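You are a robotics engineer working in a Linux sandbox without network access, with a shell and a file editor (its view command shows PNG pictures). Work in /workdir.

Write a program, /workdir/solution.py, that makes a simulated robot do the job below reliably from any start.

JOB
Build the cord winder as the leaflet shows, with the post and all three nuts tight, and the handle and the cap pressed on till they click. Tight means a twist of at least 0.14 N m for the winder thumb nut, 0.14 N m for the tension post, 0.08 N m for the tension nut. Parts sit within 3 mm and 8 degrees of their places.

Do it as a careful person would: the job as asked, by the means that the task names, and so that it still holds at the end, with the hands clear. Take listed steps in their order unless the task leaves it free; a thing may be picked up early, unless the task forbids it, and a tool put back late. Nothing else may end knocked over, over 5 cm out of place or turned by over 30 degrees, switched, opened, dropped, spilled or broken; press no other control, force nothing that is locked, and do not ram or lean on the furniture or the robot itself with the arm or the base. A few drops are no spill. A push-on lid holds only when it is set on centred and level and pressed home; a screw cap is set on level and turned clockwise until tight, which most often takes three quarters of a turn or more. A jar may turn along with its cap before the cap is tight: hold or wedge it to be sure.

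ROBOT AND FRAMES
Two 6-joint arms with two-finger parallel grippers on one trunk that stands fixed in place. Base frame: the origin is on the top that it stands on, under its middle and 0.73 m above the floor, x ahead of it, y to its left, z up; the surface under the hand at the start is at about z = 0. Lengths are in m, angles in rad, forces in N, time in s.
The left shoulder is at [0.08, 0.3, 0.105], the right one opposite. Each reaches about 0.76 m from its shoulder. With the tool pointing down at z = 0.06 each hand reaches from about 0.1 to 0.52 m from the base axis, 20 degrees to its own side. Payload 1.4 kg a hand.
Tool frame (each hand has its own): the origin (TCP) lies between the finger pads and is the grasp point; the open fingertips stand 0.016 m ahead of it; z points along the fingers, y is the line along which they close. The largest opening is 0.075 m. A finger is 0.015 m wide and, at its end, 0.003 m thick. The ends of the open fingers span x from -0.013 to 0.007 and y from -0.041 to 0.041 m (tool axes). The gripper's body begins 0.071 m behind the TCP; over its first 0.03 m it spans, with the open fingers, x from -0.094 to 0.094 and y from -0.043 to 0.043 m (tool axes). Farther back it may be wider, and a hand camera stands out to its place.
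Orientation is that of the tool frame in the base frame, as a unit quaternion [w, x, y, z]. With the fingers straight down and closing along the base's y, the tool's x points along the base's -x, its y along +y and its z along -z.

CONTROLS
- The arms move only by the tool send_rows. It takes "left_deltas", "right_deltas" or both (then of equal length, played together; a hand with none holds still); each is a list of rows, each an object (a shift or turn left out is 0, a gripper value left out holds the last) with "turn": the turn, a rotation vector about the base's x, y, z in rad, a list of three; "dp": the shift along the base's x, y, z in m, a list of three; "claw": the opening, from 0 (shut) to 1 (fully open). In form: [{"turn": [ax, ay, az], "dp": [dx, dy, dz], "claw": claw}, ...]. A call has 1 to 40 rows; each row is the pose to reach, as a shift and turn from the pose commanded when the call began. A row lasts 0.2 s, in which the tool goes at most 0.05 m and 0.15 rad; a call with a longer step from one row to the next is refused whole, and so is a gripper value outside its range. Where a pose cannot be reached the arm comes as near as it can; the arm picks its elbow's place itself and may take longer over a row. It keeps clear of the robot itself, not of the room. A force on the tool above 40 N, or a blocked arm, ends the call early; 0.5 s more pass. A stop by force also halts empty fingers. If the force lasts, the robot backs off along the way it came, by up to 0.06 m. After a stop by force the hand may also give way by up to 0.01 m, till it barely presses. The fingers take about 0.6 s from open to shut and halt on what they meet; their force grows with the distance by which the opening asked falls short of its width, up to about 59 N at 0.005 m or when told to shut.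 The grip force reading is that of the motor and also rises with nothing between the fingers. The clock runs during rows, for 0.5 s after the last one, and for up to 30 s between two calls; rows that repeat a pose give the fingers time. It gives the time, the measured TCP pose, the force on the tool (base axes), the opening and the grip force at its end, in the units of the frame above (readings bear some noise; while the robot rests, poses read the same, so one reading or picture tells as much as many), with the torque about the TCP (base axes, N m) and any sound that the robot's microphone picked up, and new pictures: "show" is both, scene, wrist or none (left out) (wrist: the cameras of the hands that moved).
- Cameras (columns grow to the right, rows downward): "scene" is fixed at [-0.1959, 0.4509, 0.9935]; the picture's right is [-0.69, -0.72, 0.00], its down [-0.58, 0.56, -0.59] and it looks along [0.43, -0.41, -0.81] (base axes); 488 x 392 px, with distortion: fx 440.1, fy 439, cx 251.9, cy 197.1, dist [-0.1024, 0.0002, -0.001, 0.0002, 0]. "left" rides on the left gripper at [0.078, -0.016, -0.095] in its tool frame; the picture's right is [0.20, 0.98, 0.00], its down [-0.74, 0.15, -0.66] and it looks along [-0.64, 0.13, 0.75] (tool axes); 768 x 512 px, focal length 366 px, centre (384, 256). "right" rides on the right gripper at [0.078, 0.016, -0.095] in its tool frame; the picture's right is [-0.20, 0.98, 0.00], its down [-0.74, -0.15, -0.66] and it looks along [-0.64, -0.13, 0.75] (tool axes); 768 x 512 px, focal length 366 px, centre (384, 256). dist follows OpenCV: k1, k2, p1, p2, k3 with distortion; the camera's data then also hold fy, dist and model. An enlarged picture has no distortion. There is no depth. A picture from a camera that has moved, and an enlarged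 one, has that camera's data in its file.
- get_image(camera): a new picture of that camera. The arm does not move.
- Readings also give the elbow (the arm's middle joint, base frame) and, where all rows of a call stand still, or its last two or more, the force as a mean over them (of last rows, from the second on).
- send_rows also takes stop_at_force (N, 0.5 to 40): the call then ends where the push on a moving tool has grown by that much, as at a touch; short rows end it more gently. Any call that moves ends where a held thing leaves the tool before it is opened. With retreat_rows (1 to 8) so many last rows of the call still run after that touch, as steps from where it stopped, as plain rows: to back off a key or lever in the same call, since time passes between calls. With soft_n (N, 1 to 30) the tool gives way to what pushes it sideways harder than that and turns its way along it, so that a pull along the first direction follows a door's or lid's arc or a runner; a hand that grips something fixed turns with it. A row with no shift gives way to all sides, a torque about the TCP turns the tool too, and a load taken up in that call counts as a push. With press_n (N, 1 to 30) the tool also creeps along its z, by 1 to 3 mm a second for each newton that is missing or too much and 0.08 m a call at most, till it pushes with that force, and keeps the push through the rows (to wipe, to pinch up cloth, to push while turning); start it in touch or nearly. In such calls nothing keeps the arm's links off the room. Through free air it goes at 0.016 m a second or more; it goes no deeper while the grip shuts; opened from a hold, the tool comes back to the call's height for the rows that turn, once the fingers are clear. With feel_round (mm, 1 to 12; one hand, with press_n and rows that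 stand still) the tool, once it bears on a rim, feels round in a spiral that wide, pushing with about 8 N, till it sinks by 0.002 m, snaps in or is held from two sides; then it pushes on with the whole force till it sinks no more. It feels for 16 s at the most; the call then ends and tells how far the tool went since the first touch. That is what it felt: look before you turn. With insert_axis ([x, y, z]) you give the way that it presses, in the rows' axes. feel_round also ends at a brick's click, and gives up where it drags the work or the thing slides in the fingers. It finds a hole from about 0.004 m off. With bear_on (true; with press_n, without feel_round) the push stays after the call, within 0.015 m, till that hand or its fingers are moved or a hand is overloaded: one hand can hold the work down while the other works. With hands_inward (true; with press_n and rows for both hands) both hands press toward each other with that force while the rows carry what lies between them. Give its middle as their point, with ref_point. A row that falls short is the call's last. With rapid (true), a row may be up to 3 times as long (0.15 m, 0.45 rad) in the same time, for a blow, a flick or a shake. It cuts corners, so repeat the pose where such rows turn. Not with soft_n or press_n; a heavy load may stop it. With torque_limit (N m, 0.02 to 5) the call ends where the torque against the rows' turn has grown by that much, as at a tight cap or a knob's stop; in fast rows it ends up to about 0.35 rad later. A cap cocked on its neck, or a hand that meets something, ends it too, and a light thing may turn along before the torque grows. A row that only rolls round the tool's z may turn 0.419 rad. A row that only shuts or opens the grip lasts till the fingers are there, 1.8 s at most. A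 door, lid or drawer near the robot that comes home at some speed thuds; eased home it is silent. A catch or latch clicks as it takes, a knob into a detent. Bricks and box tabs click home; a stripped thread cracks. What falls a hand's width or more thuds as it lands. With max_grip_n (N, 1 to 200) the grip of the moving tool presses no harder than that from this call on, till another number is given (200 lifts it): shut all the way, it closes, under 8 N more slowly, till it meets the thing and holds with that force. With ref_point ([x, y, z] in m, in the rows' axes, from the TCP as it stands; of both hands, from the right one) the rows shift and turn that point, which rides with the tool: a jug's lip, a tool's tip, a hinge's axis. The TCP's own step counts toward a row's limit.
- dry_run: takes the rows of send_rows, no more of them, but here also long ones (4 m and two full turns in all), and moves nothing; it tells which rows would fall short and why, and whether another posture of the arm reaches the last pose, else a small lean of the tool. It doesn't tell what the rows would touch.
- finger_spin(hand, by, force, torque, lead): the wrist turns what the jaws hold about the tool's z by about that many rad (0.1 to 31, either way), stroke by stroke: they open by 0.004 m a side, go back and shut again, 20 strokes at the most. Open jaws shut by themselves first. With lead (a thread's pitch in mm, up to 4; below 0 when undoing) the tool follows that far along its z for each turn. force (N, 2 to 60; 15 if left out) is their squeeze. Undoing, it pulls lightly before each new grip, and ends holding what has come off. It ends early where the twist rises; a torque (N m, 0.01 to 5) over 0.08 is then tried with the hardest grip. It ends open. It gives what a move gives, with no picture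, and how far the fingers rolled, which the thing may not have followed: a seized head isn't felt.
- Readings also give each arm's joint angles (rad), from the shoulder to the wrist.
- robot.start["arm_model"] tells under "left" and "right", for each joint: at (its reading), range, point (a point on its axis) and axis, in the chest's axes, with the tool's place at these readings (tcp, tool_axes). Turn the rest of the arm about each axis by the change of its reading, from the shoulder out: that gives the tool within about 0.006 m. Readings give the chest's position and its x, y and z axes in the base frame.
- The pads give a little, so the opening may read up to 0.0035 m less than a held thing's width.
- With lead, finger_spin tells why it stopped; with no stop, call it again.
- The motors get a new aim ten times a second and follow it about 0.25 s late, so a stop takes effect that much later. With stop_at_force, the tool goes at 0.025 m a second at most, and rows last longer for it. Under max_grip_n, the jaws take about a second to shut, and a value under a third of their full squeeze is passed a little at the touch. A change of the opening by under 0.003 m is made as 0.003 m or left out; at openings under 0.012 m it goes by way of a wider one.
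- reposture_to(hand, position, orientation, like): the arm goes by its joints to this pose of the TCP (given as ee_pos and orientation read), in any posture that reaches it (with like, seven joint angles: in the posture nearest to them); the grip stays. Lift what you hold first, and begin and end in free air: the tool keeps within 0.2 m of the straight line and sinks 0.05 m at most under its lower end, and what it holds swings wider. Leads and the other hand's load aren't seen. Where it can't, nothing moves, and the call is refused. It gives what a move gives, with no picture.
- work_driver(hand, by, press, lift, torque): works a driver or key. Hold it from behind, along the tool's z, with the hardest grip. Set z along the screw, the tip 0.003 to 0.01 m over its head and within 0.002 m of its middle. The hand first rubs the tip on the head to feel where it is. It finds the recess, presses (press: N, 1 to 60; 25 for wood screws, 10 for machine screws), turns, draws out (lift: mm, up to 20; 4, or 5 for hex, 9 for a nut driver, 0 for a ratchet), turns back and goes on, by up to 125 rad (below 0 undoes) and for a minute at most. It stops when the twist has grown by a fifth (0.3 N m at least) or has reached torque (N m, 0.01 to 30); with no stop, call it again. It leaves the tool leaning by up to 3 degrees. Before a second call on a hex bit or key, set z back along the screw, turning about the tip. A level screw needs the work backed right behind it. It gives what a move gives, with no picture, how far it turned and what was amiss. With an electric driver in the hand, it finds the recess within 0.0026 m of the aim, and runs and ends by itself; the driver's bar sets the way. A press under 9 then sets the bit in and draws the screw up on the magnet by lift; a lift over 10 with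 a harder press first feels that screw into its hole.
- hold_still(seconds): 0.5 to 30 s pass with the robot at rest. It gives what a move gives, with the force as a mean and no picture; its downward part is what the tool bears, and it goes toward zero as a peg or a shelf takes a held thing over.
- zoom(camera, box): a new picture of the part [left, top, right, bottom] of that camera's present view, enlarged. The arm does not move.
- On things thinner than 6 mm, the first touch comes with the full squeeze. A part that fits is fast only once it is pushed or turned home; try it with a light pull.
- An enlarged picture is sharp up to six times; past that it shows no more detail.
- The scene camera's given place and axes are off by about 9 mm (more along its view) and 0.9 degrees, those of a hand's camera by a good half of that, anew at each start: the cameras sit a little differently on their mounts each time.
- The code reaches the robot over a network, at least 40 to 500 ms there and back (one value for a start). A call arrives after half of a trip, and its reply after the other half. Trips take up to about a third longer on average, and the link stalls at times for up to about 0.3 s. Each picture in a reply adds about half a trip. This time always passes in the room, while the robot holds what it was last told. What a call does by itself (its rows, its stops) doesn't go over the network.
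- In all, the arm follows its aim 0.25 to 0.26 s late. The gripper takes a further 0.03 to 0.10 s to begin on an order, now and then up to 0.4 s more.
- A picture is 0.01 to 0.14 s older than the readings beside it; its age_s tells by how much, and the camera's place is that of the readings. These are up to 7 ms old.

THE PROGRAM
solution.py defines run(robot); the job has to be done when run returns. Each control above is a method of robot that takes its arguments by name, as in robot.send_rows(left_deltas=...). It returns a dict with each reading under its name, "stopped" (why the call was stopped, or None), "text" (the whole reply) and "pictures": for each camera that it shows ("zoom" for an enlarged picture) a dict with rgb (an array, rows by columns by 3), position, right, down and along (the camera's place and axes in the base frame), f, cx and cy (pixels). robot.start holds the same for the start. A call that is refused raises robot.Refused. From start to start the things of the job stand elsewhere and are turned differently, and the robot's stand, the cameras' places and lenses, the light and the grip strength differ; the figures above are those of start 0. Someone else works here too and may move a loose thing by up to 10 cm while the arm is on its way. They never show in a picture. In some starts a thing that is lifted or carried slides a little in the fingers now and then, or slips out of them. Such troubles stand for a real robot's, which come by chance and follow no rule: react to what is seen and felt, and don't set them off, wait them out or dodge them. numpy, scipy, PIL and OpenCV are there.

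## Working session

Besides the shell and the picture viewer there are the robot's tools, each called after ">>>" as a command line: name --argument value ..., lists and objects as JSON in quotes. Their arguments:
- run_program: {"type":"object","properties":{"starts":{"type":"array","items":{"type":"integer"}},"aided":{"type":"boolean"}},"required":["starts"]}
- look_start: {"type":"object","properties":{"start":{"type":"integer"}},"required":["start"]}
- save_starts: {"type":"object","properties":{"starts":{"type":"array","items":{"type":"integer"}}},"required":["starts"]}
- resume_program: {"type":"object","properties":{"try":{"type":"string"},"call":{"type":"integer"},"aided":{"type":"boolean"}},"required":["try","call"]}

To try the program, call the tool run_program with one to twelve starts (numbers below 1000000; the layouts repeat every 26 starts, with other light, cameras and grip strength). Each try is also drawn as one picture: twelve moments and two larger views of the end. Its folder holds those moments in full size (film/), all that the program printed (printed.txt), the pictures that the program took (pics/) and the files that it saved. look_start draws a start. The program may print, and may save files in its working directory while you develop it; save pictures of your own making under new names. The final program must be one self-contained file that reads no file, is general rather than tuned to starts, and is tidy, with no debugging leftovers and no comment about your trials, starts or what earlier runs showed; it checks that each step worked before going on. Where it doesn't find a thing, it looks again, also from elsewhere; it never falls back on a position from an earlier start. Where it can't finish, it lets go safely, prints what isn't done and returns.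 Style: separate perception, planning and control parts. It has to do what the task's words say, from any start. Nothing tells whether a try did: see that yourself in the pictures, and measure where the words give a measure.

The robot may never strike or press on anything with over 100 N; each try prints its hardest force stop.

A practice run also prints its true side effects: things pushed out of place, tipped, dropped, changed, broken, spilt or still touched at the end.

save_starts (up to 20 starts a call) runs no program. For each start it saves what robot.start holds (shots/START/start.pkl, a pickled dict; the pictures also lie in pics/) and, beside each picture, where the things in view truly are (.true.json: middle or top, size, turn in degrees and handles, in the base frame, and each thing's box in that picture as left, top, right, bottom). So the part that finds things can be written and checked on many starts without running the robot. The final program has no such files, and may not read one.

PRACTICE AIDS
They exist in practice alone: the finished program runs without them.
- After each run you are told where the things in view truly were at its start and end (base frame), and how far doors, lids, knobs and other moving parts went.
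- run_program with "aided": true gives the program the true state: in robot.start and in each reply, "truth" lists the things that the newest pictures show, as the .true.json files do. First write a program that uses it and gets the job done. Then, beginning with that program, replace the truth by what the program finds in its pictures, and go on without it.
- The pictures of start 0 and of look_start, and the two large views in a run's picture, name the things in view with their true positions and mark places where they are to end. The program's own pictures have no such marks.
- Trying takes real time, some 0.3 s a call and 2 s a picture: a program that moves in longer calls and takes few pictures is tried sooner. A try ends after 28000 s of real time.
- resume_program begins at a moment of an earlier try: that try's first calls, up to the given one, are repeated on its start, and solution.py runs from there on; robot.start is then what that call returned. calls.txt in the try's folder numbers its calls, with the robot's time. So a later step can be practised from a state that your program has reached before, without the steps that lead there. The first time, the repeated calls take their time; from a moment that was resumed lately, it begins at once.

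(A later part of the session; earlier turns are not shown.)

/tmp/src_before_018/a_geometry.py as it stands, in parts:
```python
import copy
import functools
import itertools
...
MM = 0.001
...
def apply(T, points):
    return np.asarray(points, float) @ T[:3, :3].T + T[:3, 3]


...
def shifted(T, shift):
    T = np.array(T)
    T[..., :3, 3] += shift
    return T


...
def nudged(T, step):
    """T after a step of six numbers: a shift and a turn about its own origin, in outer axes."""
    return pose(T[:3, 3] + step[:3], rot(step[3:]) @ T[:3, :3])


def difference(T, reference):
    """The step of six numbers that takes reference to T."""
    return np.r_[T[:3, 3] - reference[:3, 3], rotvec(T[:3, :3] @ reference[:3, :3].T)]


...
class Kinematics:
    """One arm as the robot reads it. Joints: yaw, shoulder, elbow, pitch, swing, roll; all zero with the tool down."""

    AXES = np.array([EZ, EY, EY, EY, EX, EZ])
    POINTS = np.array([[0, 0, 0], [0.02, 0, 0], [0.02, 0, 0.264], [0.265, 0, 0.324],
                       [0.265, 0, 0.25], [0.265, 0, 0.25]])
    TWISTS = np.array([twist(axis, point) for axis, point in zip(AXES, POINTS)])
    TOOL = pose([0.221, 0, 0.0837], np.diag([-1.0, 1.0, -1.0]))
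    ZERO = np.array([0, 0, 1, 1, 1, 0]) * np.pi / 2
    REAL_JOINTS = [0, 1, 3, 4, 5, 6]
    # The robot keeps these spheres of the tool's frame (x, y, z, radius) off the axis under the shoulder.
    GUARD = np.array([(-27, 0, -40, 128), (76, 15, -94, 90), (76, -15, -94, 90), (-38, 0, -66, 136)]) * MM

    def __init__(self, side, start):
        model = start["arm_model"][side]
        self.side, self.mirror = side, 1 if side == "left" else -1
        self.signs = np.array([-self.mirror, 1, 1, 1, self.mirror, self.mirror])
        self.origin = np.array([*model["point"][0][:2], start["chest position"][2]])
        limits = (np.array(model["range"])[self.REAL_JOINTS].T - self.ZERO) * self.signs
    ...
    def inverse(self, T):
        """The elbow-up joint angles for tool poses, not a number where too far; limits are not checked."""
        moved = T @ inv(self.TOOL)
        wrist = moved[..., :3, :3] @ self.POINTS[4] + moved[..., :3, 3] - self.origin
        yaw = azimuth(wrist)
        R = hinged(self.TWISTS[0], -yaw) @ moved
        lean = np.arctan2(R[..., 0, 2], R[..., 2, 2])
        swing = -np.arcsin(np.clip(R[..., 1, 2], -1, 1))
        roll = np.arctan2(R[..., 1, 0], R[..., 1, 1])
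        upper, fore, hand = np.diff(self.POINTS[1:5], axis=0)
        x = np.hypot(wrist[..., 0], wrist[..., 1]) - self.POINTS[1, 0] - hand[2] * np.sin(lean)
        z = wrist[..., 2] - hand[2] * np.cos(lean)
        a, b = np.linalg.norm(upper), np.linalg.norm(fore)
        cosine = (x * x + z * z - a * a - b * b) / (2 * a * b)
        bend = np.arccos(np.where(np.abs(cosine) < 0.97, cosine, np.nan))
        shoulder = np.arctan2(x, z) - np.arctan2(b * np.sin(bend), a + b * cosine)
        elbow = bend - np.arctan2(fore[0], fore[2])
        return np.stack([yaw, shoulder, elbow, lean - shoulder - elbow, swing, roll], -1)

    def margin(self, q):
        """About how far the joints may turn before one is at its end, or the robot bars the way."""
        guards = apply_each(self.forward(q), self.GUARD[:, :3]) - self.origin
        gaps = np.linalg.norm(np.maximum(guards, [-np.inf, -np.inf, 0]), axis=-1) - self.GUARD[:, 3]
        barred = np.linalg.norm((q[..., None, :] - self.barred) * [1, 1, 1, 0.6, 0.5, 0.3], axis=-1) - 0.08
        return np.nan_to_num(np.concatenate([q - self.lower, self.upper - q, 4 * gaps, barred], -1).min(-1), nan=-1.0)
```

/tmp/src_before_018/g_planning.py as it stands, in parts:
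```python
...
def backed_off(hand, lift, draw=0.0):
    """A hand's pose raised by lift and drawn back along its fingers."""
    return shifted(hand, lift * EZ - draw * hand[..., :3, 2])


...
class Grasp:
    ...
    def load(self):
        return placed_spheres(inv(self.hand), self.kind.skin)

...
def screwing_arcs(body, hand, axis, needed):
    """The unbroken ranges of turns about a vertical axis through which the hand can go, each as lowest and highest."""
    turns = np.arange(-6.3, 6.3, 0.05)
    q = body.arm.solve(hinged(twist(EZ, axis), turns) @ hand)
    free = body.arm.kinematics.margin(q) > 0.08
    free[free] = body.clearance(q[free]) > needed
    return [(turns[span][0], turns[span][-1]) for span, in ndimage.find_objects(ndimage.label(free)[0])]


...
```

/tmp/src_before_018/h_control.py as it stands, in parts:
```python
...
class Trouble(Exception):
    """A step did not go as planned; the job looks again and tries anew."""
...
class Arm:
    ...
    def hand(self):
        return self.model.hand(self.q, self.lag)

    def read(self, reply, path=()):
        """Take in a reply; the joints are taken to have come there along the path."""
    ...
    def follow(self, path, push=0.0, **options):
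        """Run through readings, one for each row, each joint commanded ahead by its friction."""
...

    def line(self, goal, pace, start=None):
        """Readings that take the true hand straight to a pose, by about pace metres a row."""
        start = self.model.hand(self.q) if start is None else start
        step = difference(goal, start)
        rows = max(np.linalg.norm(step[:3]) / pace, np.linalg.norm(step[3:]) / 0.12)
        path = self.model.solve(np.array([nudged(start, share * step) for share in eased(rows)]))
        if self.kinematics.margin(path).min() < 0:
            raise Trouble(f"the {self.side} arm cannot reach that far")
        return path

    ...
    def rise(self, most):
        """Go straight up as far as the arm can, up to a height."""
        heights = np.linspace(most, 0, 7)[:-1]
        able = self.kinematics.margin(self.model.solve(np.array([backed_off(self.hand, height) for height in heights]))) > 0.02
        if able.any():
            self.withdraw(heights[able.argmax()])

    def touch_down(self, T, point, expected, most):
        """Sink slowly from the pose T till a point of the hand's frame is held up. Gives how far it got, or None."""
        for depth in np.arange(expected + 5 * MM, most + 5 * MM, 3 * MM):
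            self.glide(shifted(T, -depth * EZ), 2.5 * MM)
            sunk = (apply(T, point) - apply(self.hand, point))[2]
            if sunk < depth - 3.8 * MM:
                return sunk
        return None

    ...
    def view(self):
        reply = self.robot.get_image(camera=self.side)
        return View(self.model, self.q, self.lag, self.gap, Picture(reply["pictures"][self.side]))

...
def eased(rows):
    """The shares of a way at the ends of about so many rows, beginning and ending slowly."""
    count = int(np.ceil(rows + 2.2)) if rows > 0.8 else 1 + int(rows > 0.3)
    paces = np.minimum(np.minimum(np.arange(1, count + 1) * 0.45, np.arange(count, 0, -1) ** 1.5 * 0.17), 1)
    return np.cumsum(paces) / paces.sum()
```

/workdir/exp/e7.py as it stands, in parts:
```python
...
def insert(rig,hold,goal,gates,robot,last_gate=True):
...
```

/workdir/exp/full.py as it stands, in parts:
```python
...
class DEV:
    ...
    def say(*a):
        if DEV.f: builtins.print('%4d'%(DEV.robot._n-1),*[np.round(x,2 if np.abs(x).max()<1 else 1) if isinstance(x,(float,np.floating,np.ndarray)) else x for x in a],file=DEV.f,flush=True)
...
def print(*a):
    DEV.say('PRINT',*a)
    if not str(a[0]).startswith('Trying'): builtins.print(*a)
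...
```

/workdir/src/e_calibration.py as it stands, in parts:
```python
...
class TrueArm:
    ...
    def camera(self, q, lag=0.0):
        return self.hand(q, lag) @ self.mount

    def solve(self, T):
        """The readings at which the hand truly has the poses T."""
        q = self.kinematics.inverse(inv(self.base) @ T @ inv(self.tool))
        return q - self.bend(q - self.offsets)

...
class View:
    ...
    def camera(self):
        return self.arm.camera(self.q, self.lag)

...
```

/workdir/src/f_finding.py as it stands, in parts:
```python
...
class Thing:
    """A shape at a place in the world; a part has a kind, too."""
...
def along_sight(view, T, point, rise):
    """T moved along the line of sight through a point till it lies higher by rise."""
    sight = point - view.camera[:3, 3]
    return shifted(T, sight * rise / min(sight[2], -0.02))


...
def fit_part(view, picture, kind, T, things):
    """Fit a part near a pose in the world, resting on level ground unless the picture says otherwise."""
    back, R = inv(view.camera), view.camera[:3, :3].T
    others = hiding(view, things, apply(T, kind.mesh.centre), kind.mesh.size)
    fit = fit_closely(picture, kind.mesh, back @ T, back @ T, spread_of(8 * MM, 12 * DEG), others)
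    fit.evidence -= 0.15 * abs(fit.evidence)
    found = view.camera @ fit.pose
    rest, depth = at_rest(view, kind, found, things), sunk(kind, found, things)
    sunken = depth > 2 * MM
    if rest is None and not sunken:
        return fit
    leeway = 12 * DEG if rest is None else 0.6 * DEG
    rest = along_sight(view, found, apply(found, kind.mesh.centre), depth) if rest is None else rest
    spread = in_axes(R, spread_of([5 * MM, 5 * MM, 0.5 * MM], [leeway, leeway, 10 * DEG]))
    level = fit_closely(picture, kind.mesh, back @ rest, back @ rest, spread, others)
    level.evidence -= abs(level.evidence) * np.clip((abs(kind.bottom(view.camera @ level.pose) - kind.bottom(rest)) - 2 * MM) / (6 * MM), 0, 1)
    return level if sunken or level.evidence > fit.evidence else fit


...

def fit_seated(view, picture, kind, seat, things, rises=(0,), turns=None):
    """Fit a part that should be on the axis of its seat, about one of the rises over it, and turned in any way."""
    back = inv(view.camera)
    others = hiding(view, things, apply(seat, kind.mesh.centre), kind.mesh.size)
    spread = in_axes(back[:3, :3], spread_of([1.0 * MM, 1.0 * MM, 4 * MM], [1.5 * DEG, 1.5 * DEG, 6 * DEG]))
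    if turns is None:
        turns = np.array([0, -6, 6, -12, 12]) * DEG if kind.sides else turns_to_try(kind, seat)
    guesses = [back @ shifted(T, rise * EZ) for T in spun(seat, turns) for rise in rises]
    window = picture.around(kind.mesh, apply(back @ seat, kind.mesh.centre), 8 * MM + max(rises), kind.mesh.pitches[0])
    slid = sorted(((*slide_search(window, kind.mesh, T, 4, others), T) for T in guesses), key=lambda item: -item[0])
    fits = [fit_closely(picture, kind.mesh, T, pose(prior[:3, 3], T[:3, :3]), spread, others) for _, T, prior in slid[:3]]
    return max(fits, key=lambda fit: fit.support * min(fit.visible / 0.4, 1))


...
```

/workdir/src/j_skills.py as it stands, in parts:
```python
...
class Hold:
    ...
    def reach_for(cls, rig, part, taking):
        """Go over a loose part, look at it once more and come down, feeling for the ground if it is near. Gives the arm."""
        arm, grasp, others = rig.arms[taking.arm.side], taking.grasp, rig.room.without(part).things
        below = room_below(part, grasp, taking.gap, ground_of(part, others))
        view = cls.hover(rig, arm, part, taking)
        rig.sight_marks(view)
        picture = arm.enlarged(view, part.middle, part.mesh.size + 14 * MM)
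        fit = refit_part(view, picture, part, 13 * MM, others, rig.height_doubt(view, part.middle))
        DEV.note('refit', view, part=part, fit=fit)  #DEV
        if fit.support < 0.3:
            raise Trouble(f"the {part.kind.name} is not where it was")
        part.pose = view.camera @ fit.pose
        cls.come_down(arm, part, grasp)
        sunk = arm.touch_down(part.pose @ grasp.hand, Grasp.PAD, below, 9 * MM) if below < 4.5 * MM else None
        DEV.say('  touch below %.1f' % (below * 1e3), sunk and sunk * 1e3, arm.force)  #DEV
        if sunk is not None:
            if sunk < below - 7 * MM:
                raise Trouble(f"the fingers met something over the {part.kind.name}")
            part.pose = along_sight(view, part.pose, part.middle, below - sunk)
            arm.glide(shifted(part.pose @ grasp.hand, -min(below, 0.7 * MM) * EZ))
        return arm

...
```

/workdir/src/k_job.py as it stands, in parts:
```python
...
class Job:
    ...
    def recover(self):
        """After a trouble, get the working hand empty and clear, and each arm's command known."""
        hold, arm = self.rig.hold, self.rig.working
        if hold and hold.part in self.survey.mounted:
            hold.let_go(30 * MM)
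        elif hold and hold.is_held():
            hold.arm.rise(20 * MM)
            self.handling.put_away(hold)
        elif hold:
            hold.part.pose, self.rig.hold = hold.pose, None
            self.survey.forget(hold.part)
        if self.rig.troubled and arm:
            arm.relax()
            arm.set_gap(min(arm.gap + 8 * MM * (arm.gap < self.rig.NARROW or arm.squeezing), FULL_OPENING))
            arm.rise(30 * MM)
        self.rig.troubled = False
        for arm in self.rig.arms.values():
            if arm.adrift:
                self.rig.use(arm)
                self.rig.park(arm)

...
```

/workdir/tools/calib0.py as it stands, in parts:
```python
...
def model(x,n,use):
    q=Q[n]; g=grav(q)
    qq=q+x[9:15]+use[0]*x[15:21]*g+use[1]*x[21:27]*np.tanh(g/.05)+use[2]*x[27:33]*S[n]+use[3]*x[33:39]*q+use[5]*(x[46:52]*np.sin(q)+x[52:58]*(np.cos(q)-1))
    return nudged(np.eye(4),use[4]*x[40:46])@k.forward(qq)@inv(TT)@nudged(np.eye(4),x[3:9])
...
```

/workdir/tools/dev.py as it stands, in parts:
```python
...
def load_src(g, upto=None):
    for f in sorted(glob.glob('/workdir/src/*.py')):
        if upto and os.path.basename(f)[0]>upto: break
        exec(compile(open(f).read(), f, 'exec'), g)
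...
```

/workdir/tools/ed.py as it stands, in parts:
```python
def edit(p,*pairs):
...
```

```bash
cd /workdir && cat src/c_models.py | head -190; ls runs | tail -15; cat tools/useexp.sh; cat exp/full.py
```

```text
# ======================================================================================
# Models of the hand, the fixtures and the parts (lengths in mm, measured from pictures)
# ======================================================================================

TOOTH = [(-3.5, 2.4), (0.0, 1.9), (2.4, 0.68)]
FULL_OPENING = 75 * MM
FINGER_TIP = np.array([[6.5, 0, 16], [-5.7, 0, 16]]) * MM
FINGER_SKEW = rot(np.array([0.38, -0.35, 0.29]) * DEG)


def mirrored(solids, side):
    return [(loops * [1, -1, 1])[:, ::-1] for loops in solids] if side == "left" else solids


def finger_solids(gap):
    """The right hand's fingers in its tool frame, each from its sections as (z, outer y)."""
    solids = []
    for sign, sections in ((1, [(-61.4, 24.7), (-53.5, 24.8), (-11.1, 7.5), (16, 3.0)]),
                           (-1, [(-61.4, 23.4), (-47.4, 23.1), (-10.4, 7.8), (16, 3.1)])):
        loops = []
        for z, outer in sections:
            inner, back = np.interp(z, [-61.4, 16], [4.2, 0]), np.interp(z, [-61.4, 16], [-78.2, -6.3])
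            loops.append([(6.3, inner, z), (6.3, outer, z), (back, outer, z), (back, inner, z)])
        loops = np.array(loops) + [0, gap / MM / 2, 0]
        caps = np.repeat(loops[[0, -1]].mean(1, keepdims=True), 4, 1)
        loops = np.concatenate([caps[:1], loops, caps[1:]])
        solids.append((loops if sign > 0 else (loops * [1, -1, 1])[:, ::-1]) @ FINGER_SKEW.T)
    return solids


@functools.lru_cache(32)
def hand_meshes(gap, side):
    """The fingers and the palm."""
    half = gap / MM / 2
    palm = [box(-87, 8, -half - 26, -half + 37, -75, -59), box(-87, -3, -48, 48, -100, -64)]
    return Mesh(*mirrored(finger_solids(gap), side)), Mesh(*mirrored(palm, side))


@functools.lru_cache(32)
def hand_spheres(gap):
    """Spheres (x, y, z, radius) that fill the hand, with a margin that grows away from the fingertips."""
    spheres = []
    for z in (14.5, 11.5, 7.5, 2, -5, -13, -22, -32, -43, -54):
        inner, back = np.interp(z, [-61.4, 16], [4.2, 0]), np.interp(z, [-61.4, 16], [-77.5, -5.6])
        radius = (np.interp(z, [-50, -11, 16], [24.5, 7.8, 3.0]) - inner) / 2
        first, last = back + 1.2 * radius, 6.5 - radius
        spheres += [(x, sign * (gap / MM / 2 + inner + radius), z, radius + 0.04 * (14.5 - z)) for sign in (1, -1)
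                    for x in np.linspace(first, last, int((last - first) / max(1.4 * radius, 4)) + 2)]
    spheres += [(x, sign * (gap / MM / 2 + y), -42 + 0.42 * (x + 56), 7)
                for x, y, sign in lattice(np.linspace(-56, -88, 5), [7, 18], [1, -1])]
    width = max(gap / MM / 2 + 37, 48) - 10
    spheres += [(x, y, -70, 14) for x, y in lattice(np.linspace(-80, 0, 6), np.linspace(-width, width, 7))]
    spheres += [(x, y, -95, 26) for x, y in lattice([-72, -44, -14], [-30, 0, 30])]
    spheres += [(x, y, -102, 22) for x, y in lattice([30, 60, 88], [-14, 14])]
    spheres += [(-44, 0, z, 38) for z in (-125, -166)]
    return np.array(spheres) * MM


# Spheres that fill the upper arm, the forearm and the wrist at zero angles, by the number of their link.
ARM_SPHERES = {1: np.array([(20, 0, z, 50) for z in (130, 200, 264)]) * MM,
               2: np.array([(x, 0, 324, 45) for x in (60, 120, 190, 265)]) * MM,
               3: np.array([(x, 0, 250, 38) for x in (305, 335)]) * MM}
UPPER_ARM = Mesh(*[cylinder(55, z, z + 30, 12, (20, 0)) for z in range(0, 300, 30)])
FOLDED_ARM = Mesh(cylinder(60, 0, 400), box(-160, 245, -70, 70, 140, 520))
SHOULDER = Mesh(box(-45, 44, -104, 104, 0, 8), cylinder(48, 0, 140))
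POLE = Mesh(cylinder(56, 0, 25), cylinder(30, 0, 1000))

PLATE_TOP, WASHER_TOP = 14, 16
CRANK_X, IDLER_X, REEL_X, POST_X, SLOT_X = -101, -40.5, 0, 62.4, 106.5
PLATE_OUTLINE = rounded_box(-158.4, 127, -47.9, 47.9, 10)


def spindle(x, washer, shoulder, tip):
    return [cylinder(washer, PLATE_TOP - 1, WASHER_TOP, 24, (x, 0)),
            lathe([(0, 15), (5, 15), (5, shoulder), (3, shoulder + 0.5), (3, tip), (0, tip)], 16, (x, 0))]


PLATE = Mesh(prism(PLATE_OUTLINE, 0, PLATE_TOP),
             cylinder(3.3, 13, 14.02, 16, (POST_X, 0)),
             box(SLOT_X - 2.95, SLOT_X + 2.95, -6.45, 6.45, 13, 14.02),
             *[cylinder(4.8, 13, 18.4, 16, (x, y)) for x in (-147, 115.6) for y in (-36.1, 36.1)],
             *spindle(CRANK_X, 15, 55, 64), *spindle(IDLER_X, 10, 35, 42.4), *spindle(REEL_X, 9, 87, 96.4))
LETTERING = box(28, 100, -42, -28, 13, 14.02)

BOARD_TOP, BOARD_HOLE = 12, (67.5, 12.8, 22)
BOARD = Mesh(box(-92.3, 92.3, -112.7, 112.7, 0, BOARD_TOP),
             tube(3.4, 11, 11, BOARD_HOLE[2], 24) + [*BOARD_HOLE[:2], 0],
             lathe([(0, 11), (16, 11), (16, 19.4), (7.5, 19.4), (7.5, 22.3), (0, 22.3)], 24, (-52.4, 75)),
             cylinder(2.5, 11, 21, 16, (65, -45)), box(67, 81, 65, 85, 11, 24.7))

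# The leaflet's frame lies in its face; the wall stands behind it.
LEAFLET_FACE = pose(np.array([0, -96.5, 1.5]) * MM, rot(60 * DEG * EX))
LEAFLET = Mesh(box(-211, 211, 0, 301, -3, 0))
BEHIND_LEAFLET = Mesh(box(-215, 215, -90, 100, 0, 12), box(-215, 215, 30, 100, 0, 230), box(-2000, 2000, 150, 500, 0, 1500))
# What the hands keep clear of till the table has been searched: parts anywhere, and cones beside the leaflet.
LOW_THINGS, TALL_THINGS = Mesh(box(-400, 900, -900, 900, 0, 70)), Mesh(box(215, 700, -45, 150, 0, 170))
CONE = Mesh(lathe([(0, 0), (47, 0), (44, 70), (37, 145), (17, 145), (15, 165), (0, 165)], 24))


class Kind:
    """A kind of part. Its frame stands on its underside, as it is built in.

    tone: its lightness, redness and warmth against those of the table.
    waists: where the fingers may take it, each a radius and the lowest and highest z in mm, the best first.
    sides: for a part that is not round, the azimuths along which the fingers may close, one list for each waist.
    period: the turn after which it looks the same; zero for a round part.
    reversible: it fits either way up. blind: its ends differ mainly by the bore in the lower one.
    stands: it stands firmly on the table. tips: a light push turns it between the fingers."""

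    def __init__(self, name, tone, mesh, waists, squeeze=30, sides=None, period=0.0, reversible=False, blind=False, stands=True,
                 tips=False):
        self.name, self.mesh, self.squeeze, self.period, self.reversible = name, mesh, squeeze, period, reversible
        self.waists, self.sides, self.blind, self.stands, self.tips = np.array(waists) * MM, sides, blind, stands, tips
        self.tone, self.height = np.float32(tone), mesh.vertices[:, 2].max()
        self.flip = turned(np.eye(4), np.pi * EX, [0, 0, self.height / 2])
        self.skin = np.c_[self.spread_points(60), np.zeros(60)]
        self.rests = []
        for normal in [-EZ, *mesh.resting_normals()]:
            if all(self.apart(normal, -rest[2, :3]) > 12 * DEG for rest in self.rests):
                self.rests.append(self.grounded(pose(rotation=rot(swing_between(normal, -EZ))), 0.0))

    def apart(self, a, b):
        """How much two directions in the part's frame differ, given its symmetry."""
        if self.sides:
            return angle_between(a, b)
        a, b = (abs(v[2]) if self.reversible else v[2] for v in (a, b))
        return abs(np.arcsin(np.clip(a, -1, 1)) - np.arcsin(np.clip(b, -1, 1)))

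    def spread_points(self, count):
        points = np.vstack([self.mesh.vertices, self.mesh.middles])
        distances, chosen = np.linalg.norm(points - self.mesh.centre, axis=1), []
        for _ in range(count):
            chosen.append(points[distances.argmax()])
            distances = np.minimum(distances, np.linalg.norm(points - chosen[-1], axis=1))
        return np.array(chosen)

    def bottom(self, T):
        return (self.mesh.vertices @ T[2, :3]).min() + T[2, 3]

    def grounded(self, T, level):
        return shifted(T, (level - self.bottom(T)) * EZ)


def gear(teeth):
    return prism(gear_outline(teeth, 1.25 * teeth - 0.18), 0, 9.4)


def knurled_nut(radius, hub, height):
    return Mesh(lathe([(3.9, 0), (hub, 0), (hub, 4.1), (radius, 4.1), (radius, height), (3.4, height)]))


YELLOW, BLUE, WHITE, WOOD = (-0.35, 0.09, 1.03), (-0.7, -0.5, -1.0), (0.12, -0.06, -0.13), (-0.3, 0.15, 0.2)
ORANGE, BLACK, RED, STEEL = (-0.3, 0.51, 0.75), (-1.03, -0.12, -0.29), (-0.58, 1.02, 0.35), (0.05, -0.08, -0.22)
BRASS, GREEN = (-0.45, 0.17, 0.85), (-0.54, -0.53, 0.03)
PIN_X, ARM_TOP = 50, 37.5
PINION = Kind("reel pinion", YELLOW, Mesh(gear(12), cylinder(11.15, 9, 13), lathe([(0, 10), (8.8, 10), (8.8, 18.8), (0, 18.8)], 6),
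                                  tube(5.3, 7.55, 10, 69.4, 24)), [(7.55, 50, 70), (7.55, 24, 50)], period=60 * DEG)
IDLER = Kind("idler gear", BLUE, Mesh(gear(20), tube(5.3, 10.03, 9, 19.4)), [(10, 11, 20), (27.2, 1.5, 9.4)], period=18 * DEG)
CRANK = Kind("crank wheel", WHITE, Mesh(gear(28), tube(5.3, 12.9, 9, ARM_TOP), prism(stadium(7, PIN_X, 9), 29.4, ARM_TOP - 0.01),
                                 lathe([(0, 37), (3.95, 37), (3.95, 59.5), (3, 61.8), (0, 61.8)], 16, (PIN_X, 0))),
             [(12.9, 20, 38)], squeeze=45, sides=[[90, 270]], period=360 * DEG)
HANDLE = Kind("crank handle", WOOD, Mesh(lathe([(5, 0), (7.9, 0), (9.4, 3), (9.4, 33.3), (7.3, 35.7), (0, 35.7), (0, 25), (4.2, 25)])),
              [(9.4, 16, 33)], squeeze=45, blind=True)
CAP = Kind("idler cap", ORANGE, Mesh(lathe([(3.6, 0), (8.95, 0), (8.95, 9.9), (7.55, 11.1), (0, 11.1), (0, 8), (3.2, 8)])),
           [(9, 2, 10)], squeeze=45, blind=True)
THUMB_NUT = Kind("thumb nut", BLACK, knurled_nut(11.6, 7.45, 14), [(11.8, 3, 14)])
DRIVE_FLANGE = Kind("drive flange", BLACK, Mesh(np.array([ring(r, z, 36) for r, z in [
    (hexagon(17.6), 0), (28.05, 0), (28.05, 5.1), (14.15, 5.1), (14.15, 11.4), (hexagon(17.2), 11.4)]])),
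    [(14.1, 6, 11.5), (28, 1.2, 5)], period=60 * DEG)
CORE = Kind("reel core", WOOD, Mesh(tube(14.5, 17, 0, 43.4)), [(17, 26, 44)], squeeze=8, reversible=True)
TOP_FLANGE = Kind("top flange", RED, Mesh(lathe([(7.95, 0), (14, 0), (14, 6.8), (28.2, 6.8), (28.2, 11.7), (7.95, 11.7)], 40)), [(28, 3, 12)])
POST = Kind("tension post", STEEL, Mesh(lathe([(0, 0), (2.75, 0), (2.75, 8.1), (8.95, 8.1), (8.95, 36.7), (7.6, 36.7), (7.6, 43.8),
                                        (2.55, 43.8), (2.55, 70), (0, 70)], 24)), [(9, 22, 37), (9, 8, 22), (2.55, 46, 68)], squeeze=45, stands=False)
DISC = Kind("tension disc", STEEL, Mesh(lathe([(3.35, 3.7), (8.9, 3.7), (13.95, 0), (14, 0), (14, 0.9), (9, 4.7), (3.35, 4.7)]), crease=25 * DEG),
            [(14, -4, 4.5)], squeeze=22, tips=True)
SPRING = Kind("tension spring", STEEL, Coil(4.32, [0.45, *np.linspace(1.35, 12.65, 6), 13.55]), [(4.7, 4, 14)], squeeze=8, reversible=True, tips=True)
TENSION_NUT = Kind("tension nut", BRASS, knurled_nut(9.65, 6, 13), [(9.8, 3, 13)])
GUIDE = Kind("cord guide", GREEN, Mesh(on_end(prism(stadium(12, 48.2, 9.05), -3.88, 3.88)),
                                on_end(cylinder(4.95, -4.15, 4.15, 16, (48.9, 0))), box(-2.6, 2.6, -6, 6, 0, 12.5)),
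             [(4, 26, 42), (9.05, 30, 48)], sides=[[0, 180], [90, 270]], period=180 * DEG, stands=False)
KIT = [PINION, IDLER, CRANK, HANDLE, CAP, THUMB_NUT, THUMB_NUT, DRIVE_FLANGE, CORE, TOP_FLANGE, POST, DISC, DISC, SPRING,
       TENSION_NUT, GUIDE]

# Where the board's holders keep parts, in the board's frame.
HOLDERS = [(DISC, pose(np.array([-53, -41, 17.2]) * MM)), (DISC, pose(np.array([12, -41, 21]) * MM) @ DISC.flip),
           (GUIDE, pose(np.array([74, 75, 12.5]) * MM)), (POST, pose(np.array([*BOARD_HOLE[:2], BOARD_HOLE[2] - 8.1]) * MM))]
015_start1
016_start3
016_start8
017_start26
017_start27
017_start28
017_start29
017_start30
017_start31
017_start32
017_start33
017_start35
017_start36
017_start37
017_start38
#!/bin/bash
cat > /workdir/solution.py <<F
import sys; sys.path.insert(0,'/workdir/tools')
import dev; dev.one_thread(); dev.load_src(globals())
F
cat "$@" >> /workdir/solution.py
# development wrapper: logs to log.txt, prints little
import os,time,traceback,builtins,pickle
KN={'crank wheel':CRANK,'idler gear':IDLER,'reel pinion':PINION,'drive flange':DRIVE_FLANGE,'reel core':CORE,'top flange':TOP_FLANGE,'tension disc':DISC,'tension spring':SPRING,'cord guide':GUIDE,'winder thumb nut':THUMB_NUT,'idler cap':CAP,'crank handle':HANDLE,'tension post':POST,'tension nut':TENSION_NUT}
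MESHES={n:m for n,m in globals().items() if isinstance(m,Mesh)}
def freeze(things): return [(t.kind.name if t.kind else next(n for n,m in MESHES.items() if m is t.mesh),np.float32(t.pose)) for t in things]
class DEV:
    U6=np.array([1e3]*3+[1/DEG]*3); robot=None; f=None; job=None; pics=0
    def say(*a):
        if DEV.f: builtins.print('%4d'%(DEV.robot._n-1),*[np.round(x,2 if np.abs(x).max()<1 else 1) if isinstance(x,(float,np.floating,np.ndarray)) else x for x in a],file=DEV.f,flush=True)
    def view(rig,v): v.n=DEV.robot._n-1; DEV.robot.note('view',side=v.side,q=v.q,lag=v.lag,gap=v.gap,mount=v.arm.mount,errors=v.arm.errors.copy(),things=freeze(rig.room.things),plate=rig.calibration.plate)
    def note(tag,v,part=None,fit=None,**kw): DEV.robot.note(tag,view=v.n,errors=v.arm.errors.copy(),kind=part and part.kind.name,pose=part and part.pose,fit=fit and (fit.pose,fit.support,fit.visible),**kw)
    def true(arm,kind,near):
        c=[th for th in arm.reply.get('truth',[]) if KN.get(th['name']) is kind]
        return min(c,key=lambda th:np.linalg.norm(th['centre']-near)) if c else None
    def tz(hold):
        m=apply(hold.pose,hold.kind.mesh.centre); th=DEV.true(hold.arm,hold.kind,m)
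        return '' if th is None else 'true z %.0f (est %.1f) tilt %d yaw %d'%(th['centre'][2]*1e3,m[2]*1e3,th['tilt'],th['yaw'])
    def gate(hold,gate,k,e0,e1,droop): DEV.say('  gate %.1f try %d droop %.1f'%(gate*1e3,k,droop*1e3),e0*1e3,e1*1e3,hold.arm.force,DEV.tz(hold))
    def hover(hold,seat,planned): DEV.say('  hover lean %.0f gap %.1f'%(hold.grasp.lean/DEG,hold.arm.gap*1e3),difference(seat,planned)*DEV.U6,DEV.tz(hold))
    def keyed(hold,flats): DEV.say('  keyed flats %.0f flange %.0f'%(flats/DEG%60,azimuth(hold.pose[:3,0])/DEG%60),DEV.tz(hold),'pinion',[t['yaw']%60 for t in hold.arm.reply.get('truth',[]) if 'pinion' in t['name']])
    def stroke(s,hand,end): DEV.say('  stroke tw %.2f lag %.1f dz %.1f gap %.1f'%(s.arm.twist,(s.angle_of(hand,end)-end)/DEG,(s.arm.hand[2,3]-hand[2,3])*1e3,s.arm.gap*1e3),s.arm.force,DEV.tz(s.hold),s.arm.heard)
    def twisted(s,hand,a): DEV.say('   twist %.2f at %.1f lag %.1f'%(s.arm.twist,a/DEG,(s.angle_of(hand,a)-a)/DEG),s.arm.force,DEV.tz(s.hold),s.arm.heard)
    def found(scan,part,g,new):
        ok=scan.bears_out(part); f=DEV.fits[part.kind]; DEV.say('  found' if ok and new else '  reject',part.kind.name,part.middle*1e3,'tilt %.0f sup %.2f vis %.2f'%(tilt_of(part.pose)/DEG,f.support,f.visible),DEV.share,g.__name__[:4]); DEV.note('found',scan.view,part,f)
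    def inspected(v,part,fits,poll):
        DEV.say(' inspect',part.kind.name,v.side,part.middle*1e3,' '.join('%.0f/z%.0f/%.2f/%.2f'%(tilt_of(v.camera@f.pose)/DEG,part.kind.bottom(v.camera@f.pose)*1e3,f.support,f.evidence/fits[0].evidence) for f in fits[:5]),'lead %.2f'%poll.result()[1] if poll.votes else 'none'); DEV.note('inspect',v,part,fits[0] if fits else None)
    def checked(v,step,fit,miss,shown): DEV.say(' check sup %.2f vis %.2f'%(fit.support,fit.visible),miss*DEV.U6); DEV.note('check',v,Thing(step.kind.mesh,shown,step.kind),fit,step=step.name)
    def surveyed(job): DEV.say('surveyed; missing',[k.name for k in job.survey.missing()],len(job.survey.loose()),'cpu %.0f'%time.process_time())
    def step(job,step): DEV.say('STEP',step.name,'t %.0f cpu %.0f'%(max(a.reply['clock'] for a in job.rig.arms.values()),time.process_time()))
def print(*a):
    DEV.say('PRINT',*a)
    if not str(a[0]).startswith('Trying'): builtins.print(*a)
real_run=run
def run(robot):
    np.set_printoptions(suppress=True,linewidth=200); DEV.robot=dev.Recorder(robot); DEV.f=open('log.txt','w')
    try: real_run(DEV.robot)
    except Exception: DEV.say('CRASH',traceback.format_exc()); traceback.print_exc(limit=-2)
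    import resource; builtins.print('cpu %.0f mem %d'%(time.process_time(),resource.getrusage(0).ru_maxrss//1024))
```

```bash
cd /workdir && cat tools/fstat.py; python tools/fstat.py 014 015 016 017 2>&1 | tail -70
```

```text
import sys,re,glob; sys.path.insert(0,'/workdir/tools')
import dev,numpy as np,pickle,os
rows=[]
for r in sys.argv[1:]:
  for d in sorted(glob.glob('/workdir/runs/%s*'%r)):
    L=dev.read_log(d); T={}; cur={}
    for n,name,kw,rep,t in L:
        if name.startswith('note'): continue
        if rep.get('truth'):
            for nm in {t['name'] for t in rep['truth']}:
                new=[np.array(t['centre']) for t in rep['truth'] if t['name']==nm]
                cur[nm]=new+(cur.get(nm,[])[:3] if nm in('tension disc','winder thumb nut') else [])
        T[n]=dict(cur)
    for l in open(d+'/log.txt'):
        m=re.match(r' *(\d+) +(found|reject) (.*?) \[(.*?)\] tilt (\d+) sup (\S+) vis (\S+) \[(.*?)\] (\w+)',l)
        if m:
            n=int(m.group(1)); k=m.group(3); p=np.array(m.group(4).split(),float)/1e3
            nm='winder thumb nut' if k=='thumb nut' else k
            c=T[n].get(nm,[])+T[max(T)].get(nm,[])*0
            dist=min([np.linalg.norm(p-x) for x in c],default=9)
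            rows.append((d[-11:],n,m.group(2),k,dist<0.024,float(m.group(6)),*map(float,m.group(8).split()),m.group(9),int(m.group(5)),(p*1e3).round().tolist()))
pickle.dump(rows,open('/tmp/fstat.pkl','wb'))
print('false accepted'); [print(' ',*r[:2],*r[3:4],*r[5:]) for r in rows if r[2]=='found' and not r[4]]
print('true rejected', sum(r[2]=='reject' and r[4] for r in rows), 'of', sum(r[4] for r in rows))
print('false rejected with sup>0.5'); [print(' ',*r[:2],*r[3:4],*r[5:]) for r in rows if r[2]=='reject' and not r[4] and r[5]>0.5 and r[6]>0.4 and r[7]>0.15 and r[8]<0.3]
import collections
D=collections.defaultdict(list)
for r in rows:
    if r[2]=='found' and r[4]: D[r[3],r[9]].append(r[5])
for k,v in sorted(D.items()): print(k,len(v),np.sort(v)[:5])
Traceback (most recent call last):
  File "/workdir/tools/fstat.py", line 6, in <module>
    L=dev.read_log(d); T={}; cur={}
  File "/workdir/tools/dev.py", line 27, in read_log
    out=[]; f=open(run+'/log.pkl','rb')
              ~~~~^^^^^^^^^^^^^^^^^^^^^
FileNotFoundError: [Errno 2] No such file or directory: '/workdir/runs/015_start0/log.pkl'
```

```bash
cd /workdir && sed -i "s|    L=dev.read_log(d); T={}; cur={}|    if not os.path.exists(d+'/log.pkl'): continue\n    L=dev.read_log(d); T={}; cur={}|" tools/fstat.py && python tools/fstat.py 013 014 015 016 017 2>&1 | tail -80; df -h /workdir | tail -1
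```

```text
false accepted
  /014_start0 652 reel core 0.5 0.75 0.65 0.23 lean 27 [142.0, -650.0, 27.0]
  /014_start0 1131 tension spring 0.37 0.73 0.69 0.27 rest 90 [341.0, -224.0, 5.0]
  /014_start0 1255 tension spring 0.36 0.58 0.92 0.12 rest 86 [359.0, -216.0, 5.0]
  /014_start0 1259 tension spring 0.41 0.45 0.66 0.13 rest 94 [576.0, -506.0, 6.0]
  /014_start0 1289 tension spring 0.5 0.47 0.93 0.0 rest 73 [339.0, -204.0, 5.0]
  /014_start0 1454 cord guide 0.47 0.7 1.0 0.0 rest 2 [350.0, -56.0, 33.0]
  /014_start0 1521 thumb nut 0.43 0.6 0.68 0.05 rest 105 [320.0, -55.0, 26.0]
  /014_start0 1643 cord guide 0.66 0.71 1.0 0.0 lean 32 [379.0, -83.0, 31.0]
  /014_start0 1836 cord guide 0.43 0.5 1.0 0.1 lean 33 [372.0, -54.0, 28.0]
  /014_start2 363 tension spring 0.39 0.53 0.87 0.22 lean 81 [60.0, 62.0, 9.0]
  /014_start2 1143 tension spring 0.56 0.67 0.66 0.12 rest 90 [10.0, -101.0, 8.0]
  /014_start5 65 thumb nut 0.54 0.55 0.84 0.06 lean 131 [327.0, -334.0, 31.0]
  /014_start6 66 crank handle 0.39 0.92 0.99 0.18 rest 90 [399.0, -38.0, 13.0]
  /016_start3 989 tension nut 0.39 0.5 0.72 0.0 rest 90 [391.0, -411.0, 10.0]
  /016_start3 1071 tension post 0.36 0.87 0.8 0.29 rest 91 [396.0, -326.0, 26.0]
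  /016_start3 1162 tension nut 0.41 0.82 0.58 0.14 rest 90 [437.0, -396.0, 10.0]
  /016_start3 1685 idler cap 0.4 0.59 0.89 0.12 rest 90 [421.0, -424.0, 9.0]
  017_start31 57 tension disc 0.43 0.95 0.65 0.15 lean 73 [335.0, -295.0, 26.0]
  017_start35 76 reel core 0.51 0.71 0.33 0.03 rest 89 [236.0, -364.0, 29.0]
  017_start36 71 drive flange 0.6 0.8 1.0 0.0 rest 1 [719.0, -238.0, 5.0]
  017_start36 72 tension post 0.48 0.81 1.0 0.0 rest 90 [427.0, -401.0, 9.0]
  017_start36 73 cord guide 0.66 0.75 0.92 0.0 rest 0 [640.0, -294.0, 41.0]
  017_start36 74 thumb nut 0.68 0.8 1.0 0.0 rest 1 [360.0, -361.0, 6.0]
  017_start38 56 tension post 0.52 0.85 1.0 0.0 rest 90 [301.0, -720.0, 9.0]
  017_start38 57 tension disc 0.7 0.79 0.99 0.0 rest 1 [282.0, -508.0, 20.0]
  017_start38 58 tension disc 0.79 0.87 1.0 0.0 rest 179 [279.0, -573.0, 24.0]
  017_start38 59 thumb nut 0.6 0.9 1.0 0.0 rest 17 [172.0, -546.0, 8.0]
  017_start38 61 tension spring 0.57 0.85 0.99 0.0 rest 0 [349.0, -474.0, 19.0]
  017_start38 66 drive flange 0.66 0.9 1.0 0.0 rest 0 [432.0, -369.0, 5.0]
  017_start38 69 cord guide 0.89 0.76 0.93 0.0 rest 0 [392.0, -640.0, 41.0]
  017_start38 70 thumb nut 0.61 0.67 0.58 0.0 rest 0 [389.0, -675.0, 7.0]
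  017_start38 84 tension nut 0.66 0.8 1.0 0.0 rest 0 [537.0, -571.0, 6.0]
true rejected 43 of 432
false rejected with sup>0.5
  /014_start0 1352 tension disc 0.63 0.71 0.26 0.02 lean 52 [332.0, -132.0, 29.0]
  /014_start0 1450 tension spring 0.51 0.8 0.52 0.26 rest 77 [234.0, -52.0, 29.0]
  /014_start0 1758 tension spring 0.64 1.0 0.4 0.1 rest 73 [238.0, 23.0, 12.0]
  /014_start8 58 tension disc 0.52 0.61 0.4 0.13 lean 128 [452.0, -318.0, 10.0]
  /014_start8 59 tension spring 0.59 0.47 0.23 0.09 lean 53 [417.0, -295.0, 8.0]
  017_start31 71 drive flange 0.52 0.5 0.37 0.02 lean 131 [325.0, -331.0, 37.0]
('cord guide', 'lean') 1 [0.5]
('cord guide', 'rest') 22 [0.76 0.85 0.87 0.87 0.88]
('crank handle', 'rest') 25 [0.49 0.5  0.55 0.57 0.57]
('crank wheel', 'rest') 28 [0.36 0.53 0.68 0.69 0.7 ]
('drive flange', 'rest') 23 [0.41 0.41 0.46 0.49 0.53]
('idler cap', 'rest') 26 [0.47 0.7  0.72 0.73 0.73]
('idler gear', 'rest') 24 [0.52 0.52 0.68 0.72 0.74]
('reel core', 'rest') 23 [0.7  0.72 0.73 0.75 0.76]
('reel pinion', 'rest') 24 [0.55 0.6  0.63 0.68 0.68]
('tension disc', 'rest') 48 [0.48 0.49 0.51 0.53 0.55]
('tension nut', 'rest') 25 [0.49 0.49 0.51 0.52 0.53]
('tension post', 'rest') 21 [0.37 0.38 0.46 0.47 0.47]
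('tension spring', 'lean') 1 [0.37]
('tension spring', 'rest') 25 [0.35 0.38 0.4  0.4  0.42]
('thumb nut', 'rest') 47 [0.41 0.43 0.43 0.45 0.46]
('top flange', 'rest') 26 [0.5  0.71 0.81 0.82 0.85]
/dev/vda        252G  4.5G   77G   6% /
```

```bash
cd /workdir && cat tools/ed.py && cat > /tmp/e1.py <<'E'
exec(open('/workdir/tools/ed.py').read())
edit('a_geometry.py',
 ('import copy\n','import collections\nimport copy\n'),
 ("np.abs(cosine) < 0.97","np.abs(cosine) < 0.99"),
 ("        return np.nan_to_num(np.concatenate([q - self.lower, self.upper - q, 4 * gaps, barred], -1).min(-1), nan=-1.0)",
  "        stretch = (q[..., 2:3] - self.STRETCHED) / 4\n        return np.nan_to_num(np.concatenate([q - self.lower, self.upper - q, 4 * gaps, barred, stretch], -1).min(-1), nan=-1.0)"),
 ("    REAL_JOINTS = [0, 1, 3, 4, 5, 6]\n","    REAL_JOINTS, STRETCHED = [0, 1, 3, 4, 5, 6], -1.19\n"))
edit('h_control.py',
 (('    def line(self','    def touch_down'),'''    def line(self, start, goal, pace):
        """Readings that take the true hand straight from one pose to another, by about pace metres a row."""
        step = difference(goal, start)
        rows = max(np.linalg.norm(step[:3]) / pace, np.linalg.norm(step[3:]) / 0.12)
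        return self.model.solve(np.array([nudged(start, share * step) for share in eased(rows)]))

    def passable(self, path):
        """The beginning of a path, as far as it is within the arm's limits or at least no further beyond them than now."""
        return path[np.cumprod(self.kinematics.margin(path) > min(self.kinematics.margin(self.q) - 0.01, 0)) > 0]

    def glide(self, goal, pace=15 * MM):
        path = self.line(self.model.hand(self.q), goal, pace)
        if len(self.passable(path)) < len(path):
            raise Trouble(f"the {self.side} arm cannot reach that far")
        self.follow(path)

    def withdraw(self, lift, draw=0.0):
        """Rise straight, then draw back along the fingers, as far as the arm can."""
        top = backed_off(self.hand, lift)
        legs = [self.line(self.model.hand(self.q), top, 10 * MM), self.line(top, backed_off(top, 0, draw), 15 * MM)]
        path = self.passable(np.vstack(legs[:1 + (draw > 0)]))
        if len(path):
            self.follow(path)

'''))
edit('k_job.py',('hold.arm.rise(20 * MM)','hold.arm.withdraw(20 * MM)'),('arm.rise(30 * MM)','arm.withdraw(30 * MM)'))
# depth weighting
edit('f_finding.py',
 (('    found = view.camera @ fit.pose\n    middle = apply(found, mesh.centre)\n    error =','def fit_seated'),'''    seen = Thing(mesh, view.camera @ fit.pose, part.kind)
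    DEV.say('  refit sup %.2f' % fit.support, (seen.middle - part.middle) * 1e3, 'doubt %.1f' % (doubt * 1e3))  #DEV
    fit.pose = back @ with_depth_mended(view, seen, (part.middle - seen.middle)[2], doubt)
    return fit


def with_depth_mended(view, part, rise, doubt):
    """A part's pose, moved along the line of sight by the share of a rise, known within a doubt, that the view leaves open."""
    drop = (view.camera[:3, 3] - part.middle)[2]
    error = drop * 0.2 * MM / max(part.kind.waists[:, 0].max(), 0.5 * part.mesh.size)
    return along_sight(view, part.pose, part.middle, rise * error ** 2 / (error ** 2 + doubt ** 2))


'''))
edit('j_skills.py',
 ("            part.pose = along_sight(view, part.pose, part.middle, below - sunk)\n",
  "            aside = (with_depth_mended(view, part, below - sunk, MM) - part.pose)[:2, 3]\n            part.pose = shifted(part.pose, [*aside, below - sunk])\n"))
edit('g_planning.py',("body.arm.kinematics.margin(q) > 0.08","body.arm.kinematics.margin(q) > 0.05"))
E
python /tmp/e1.py; grep -n "\.line(\|\.rise(\|glide(.*=" src/*.py; python - <<'E'
import pickle,glob,sys
sys.path.insert(0,'/workdir/tools')
import dev
g={}; dev.load_src(g)
s=pickle.load(open(sorted(glob.glob('/workdir/shots/*/start.pkl'))[0],'rb'))
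k=g['Kinematics']('right',s); print(k.lower,k.upper)
E
```

```text
def edit(p,*pairs):
    p='/workdir/src/'+p; s=open(p).read()
    for a,b in pairs:
        if isinstance(a,tuple):
            assert s.count(a[0])==1,(p,a,s.count(a[0]))
            i=s.index(a[0]); j=s.index(a[1],i+1) if a[1] else len(s); s=s[:i]+b+s[j:]
        else:
            assert s.count(a)==1,(p,a,s.count(a)); s=s.replace(a,b)
    open(p,'w').write(s)
src/h_control.py:134:    def glide(self, goal, pace=15 * MM):
src/h_control.py:135:        path = self.line(self.model.hand(self.q), goal, pace)
src/h_control.py:143:        legs = [self.line(self.model.hand(self.q), top, 10 * MM), self.line(top, backed_off(top, 0, draw), 15 * MM)]
src/j_skills.py:115:    def glide(self, T, pace=15 * MM):
[-2.58309    -1.53589    -1.53588633 -3.10668633 -1.53589367 -2.05949   ] [ 3.01942     2.05949     1.48353367 -0.03490633  1.53588633  2.05949   ]
```

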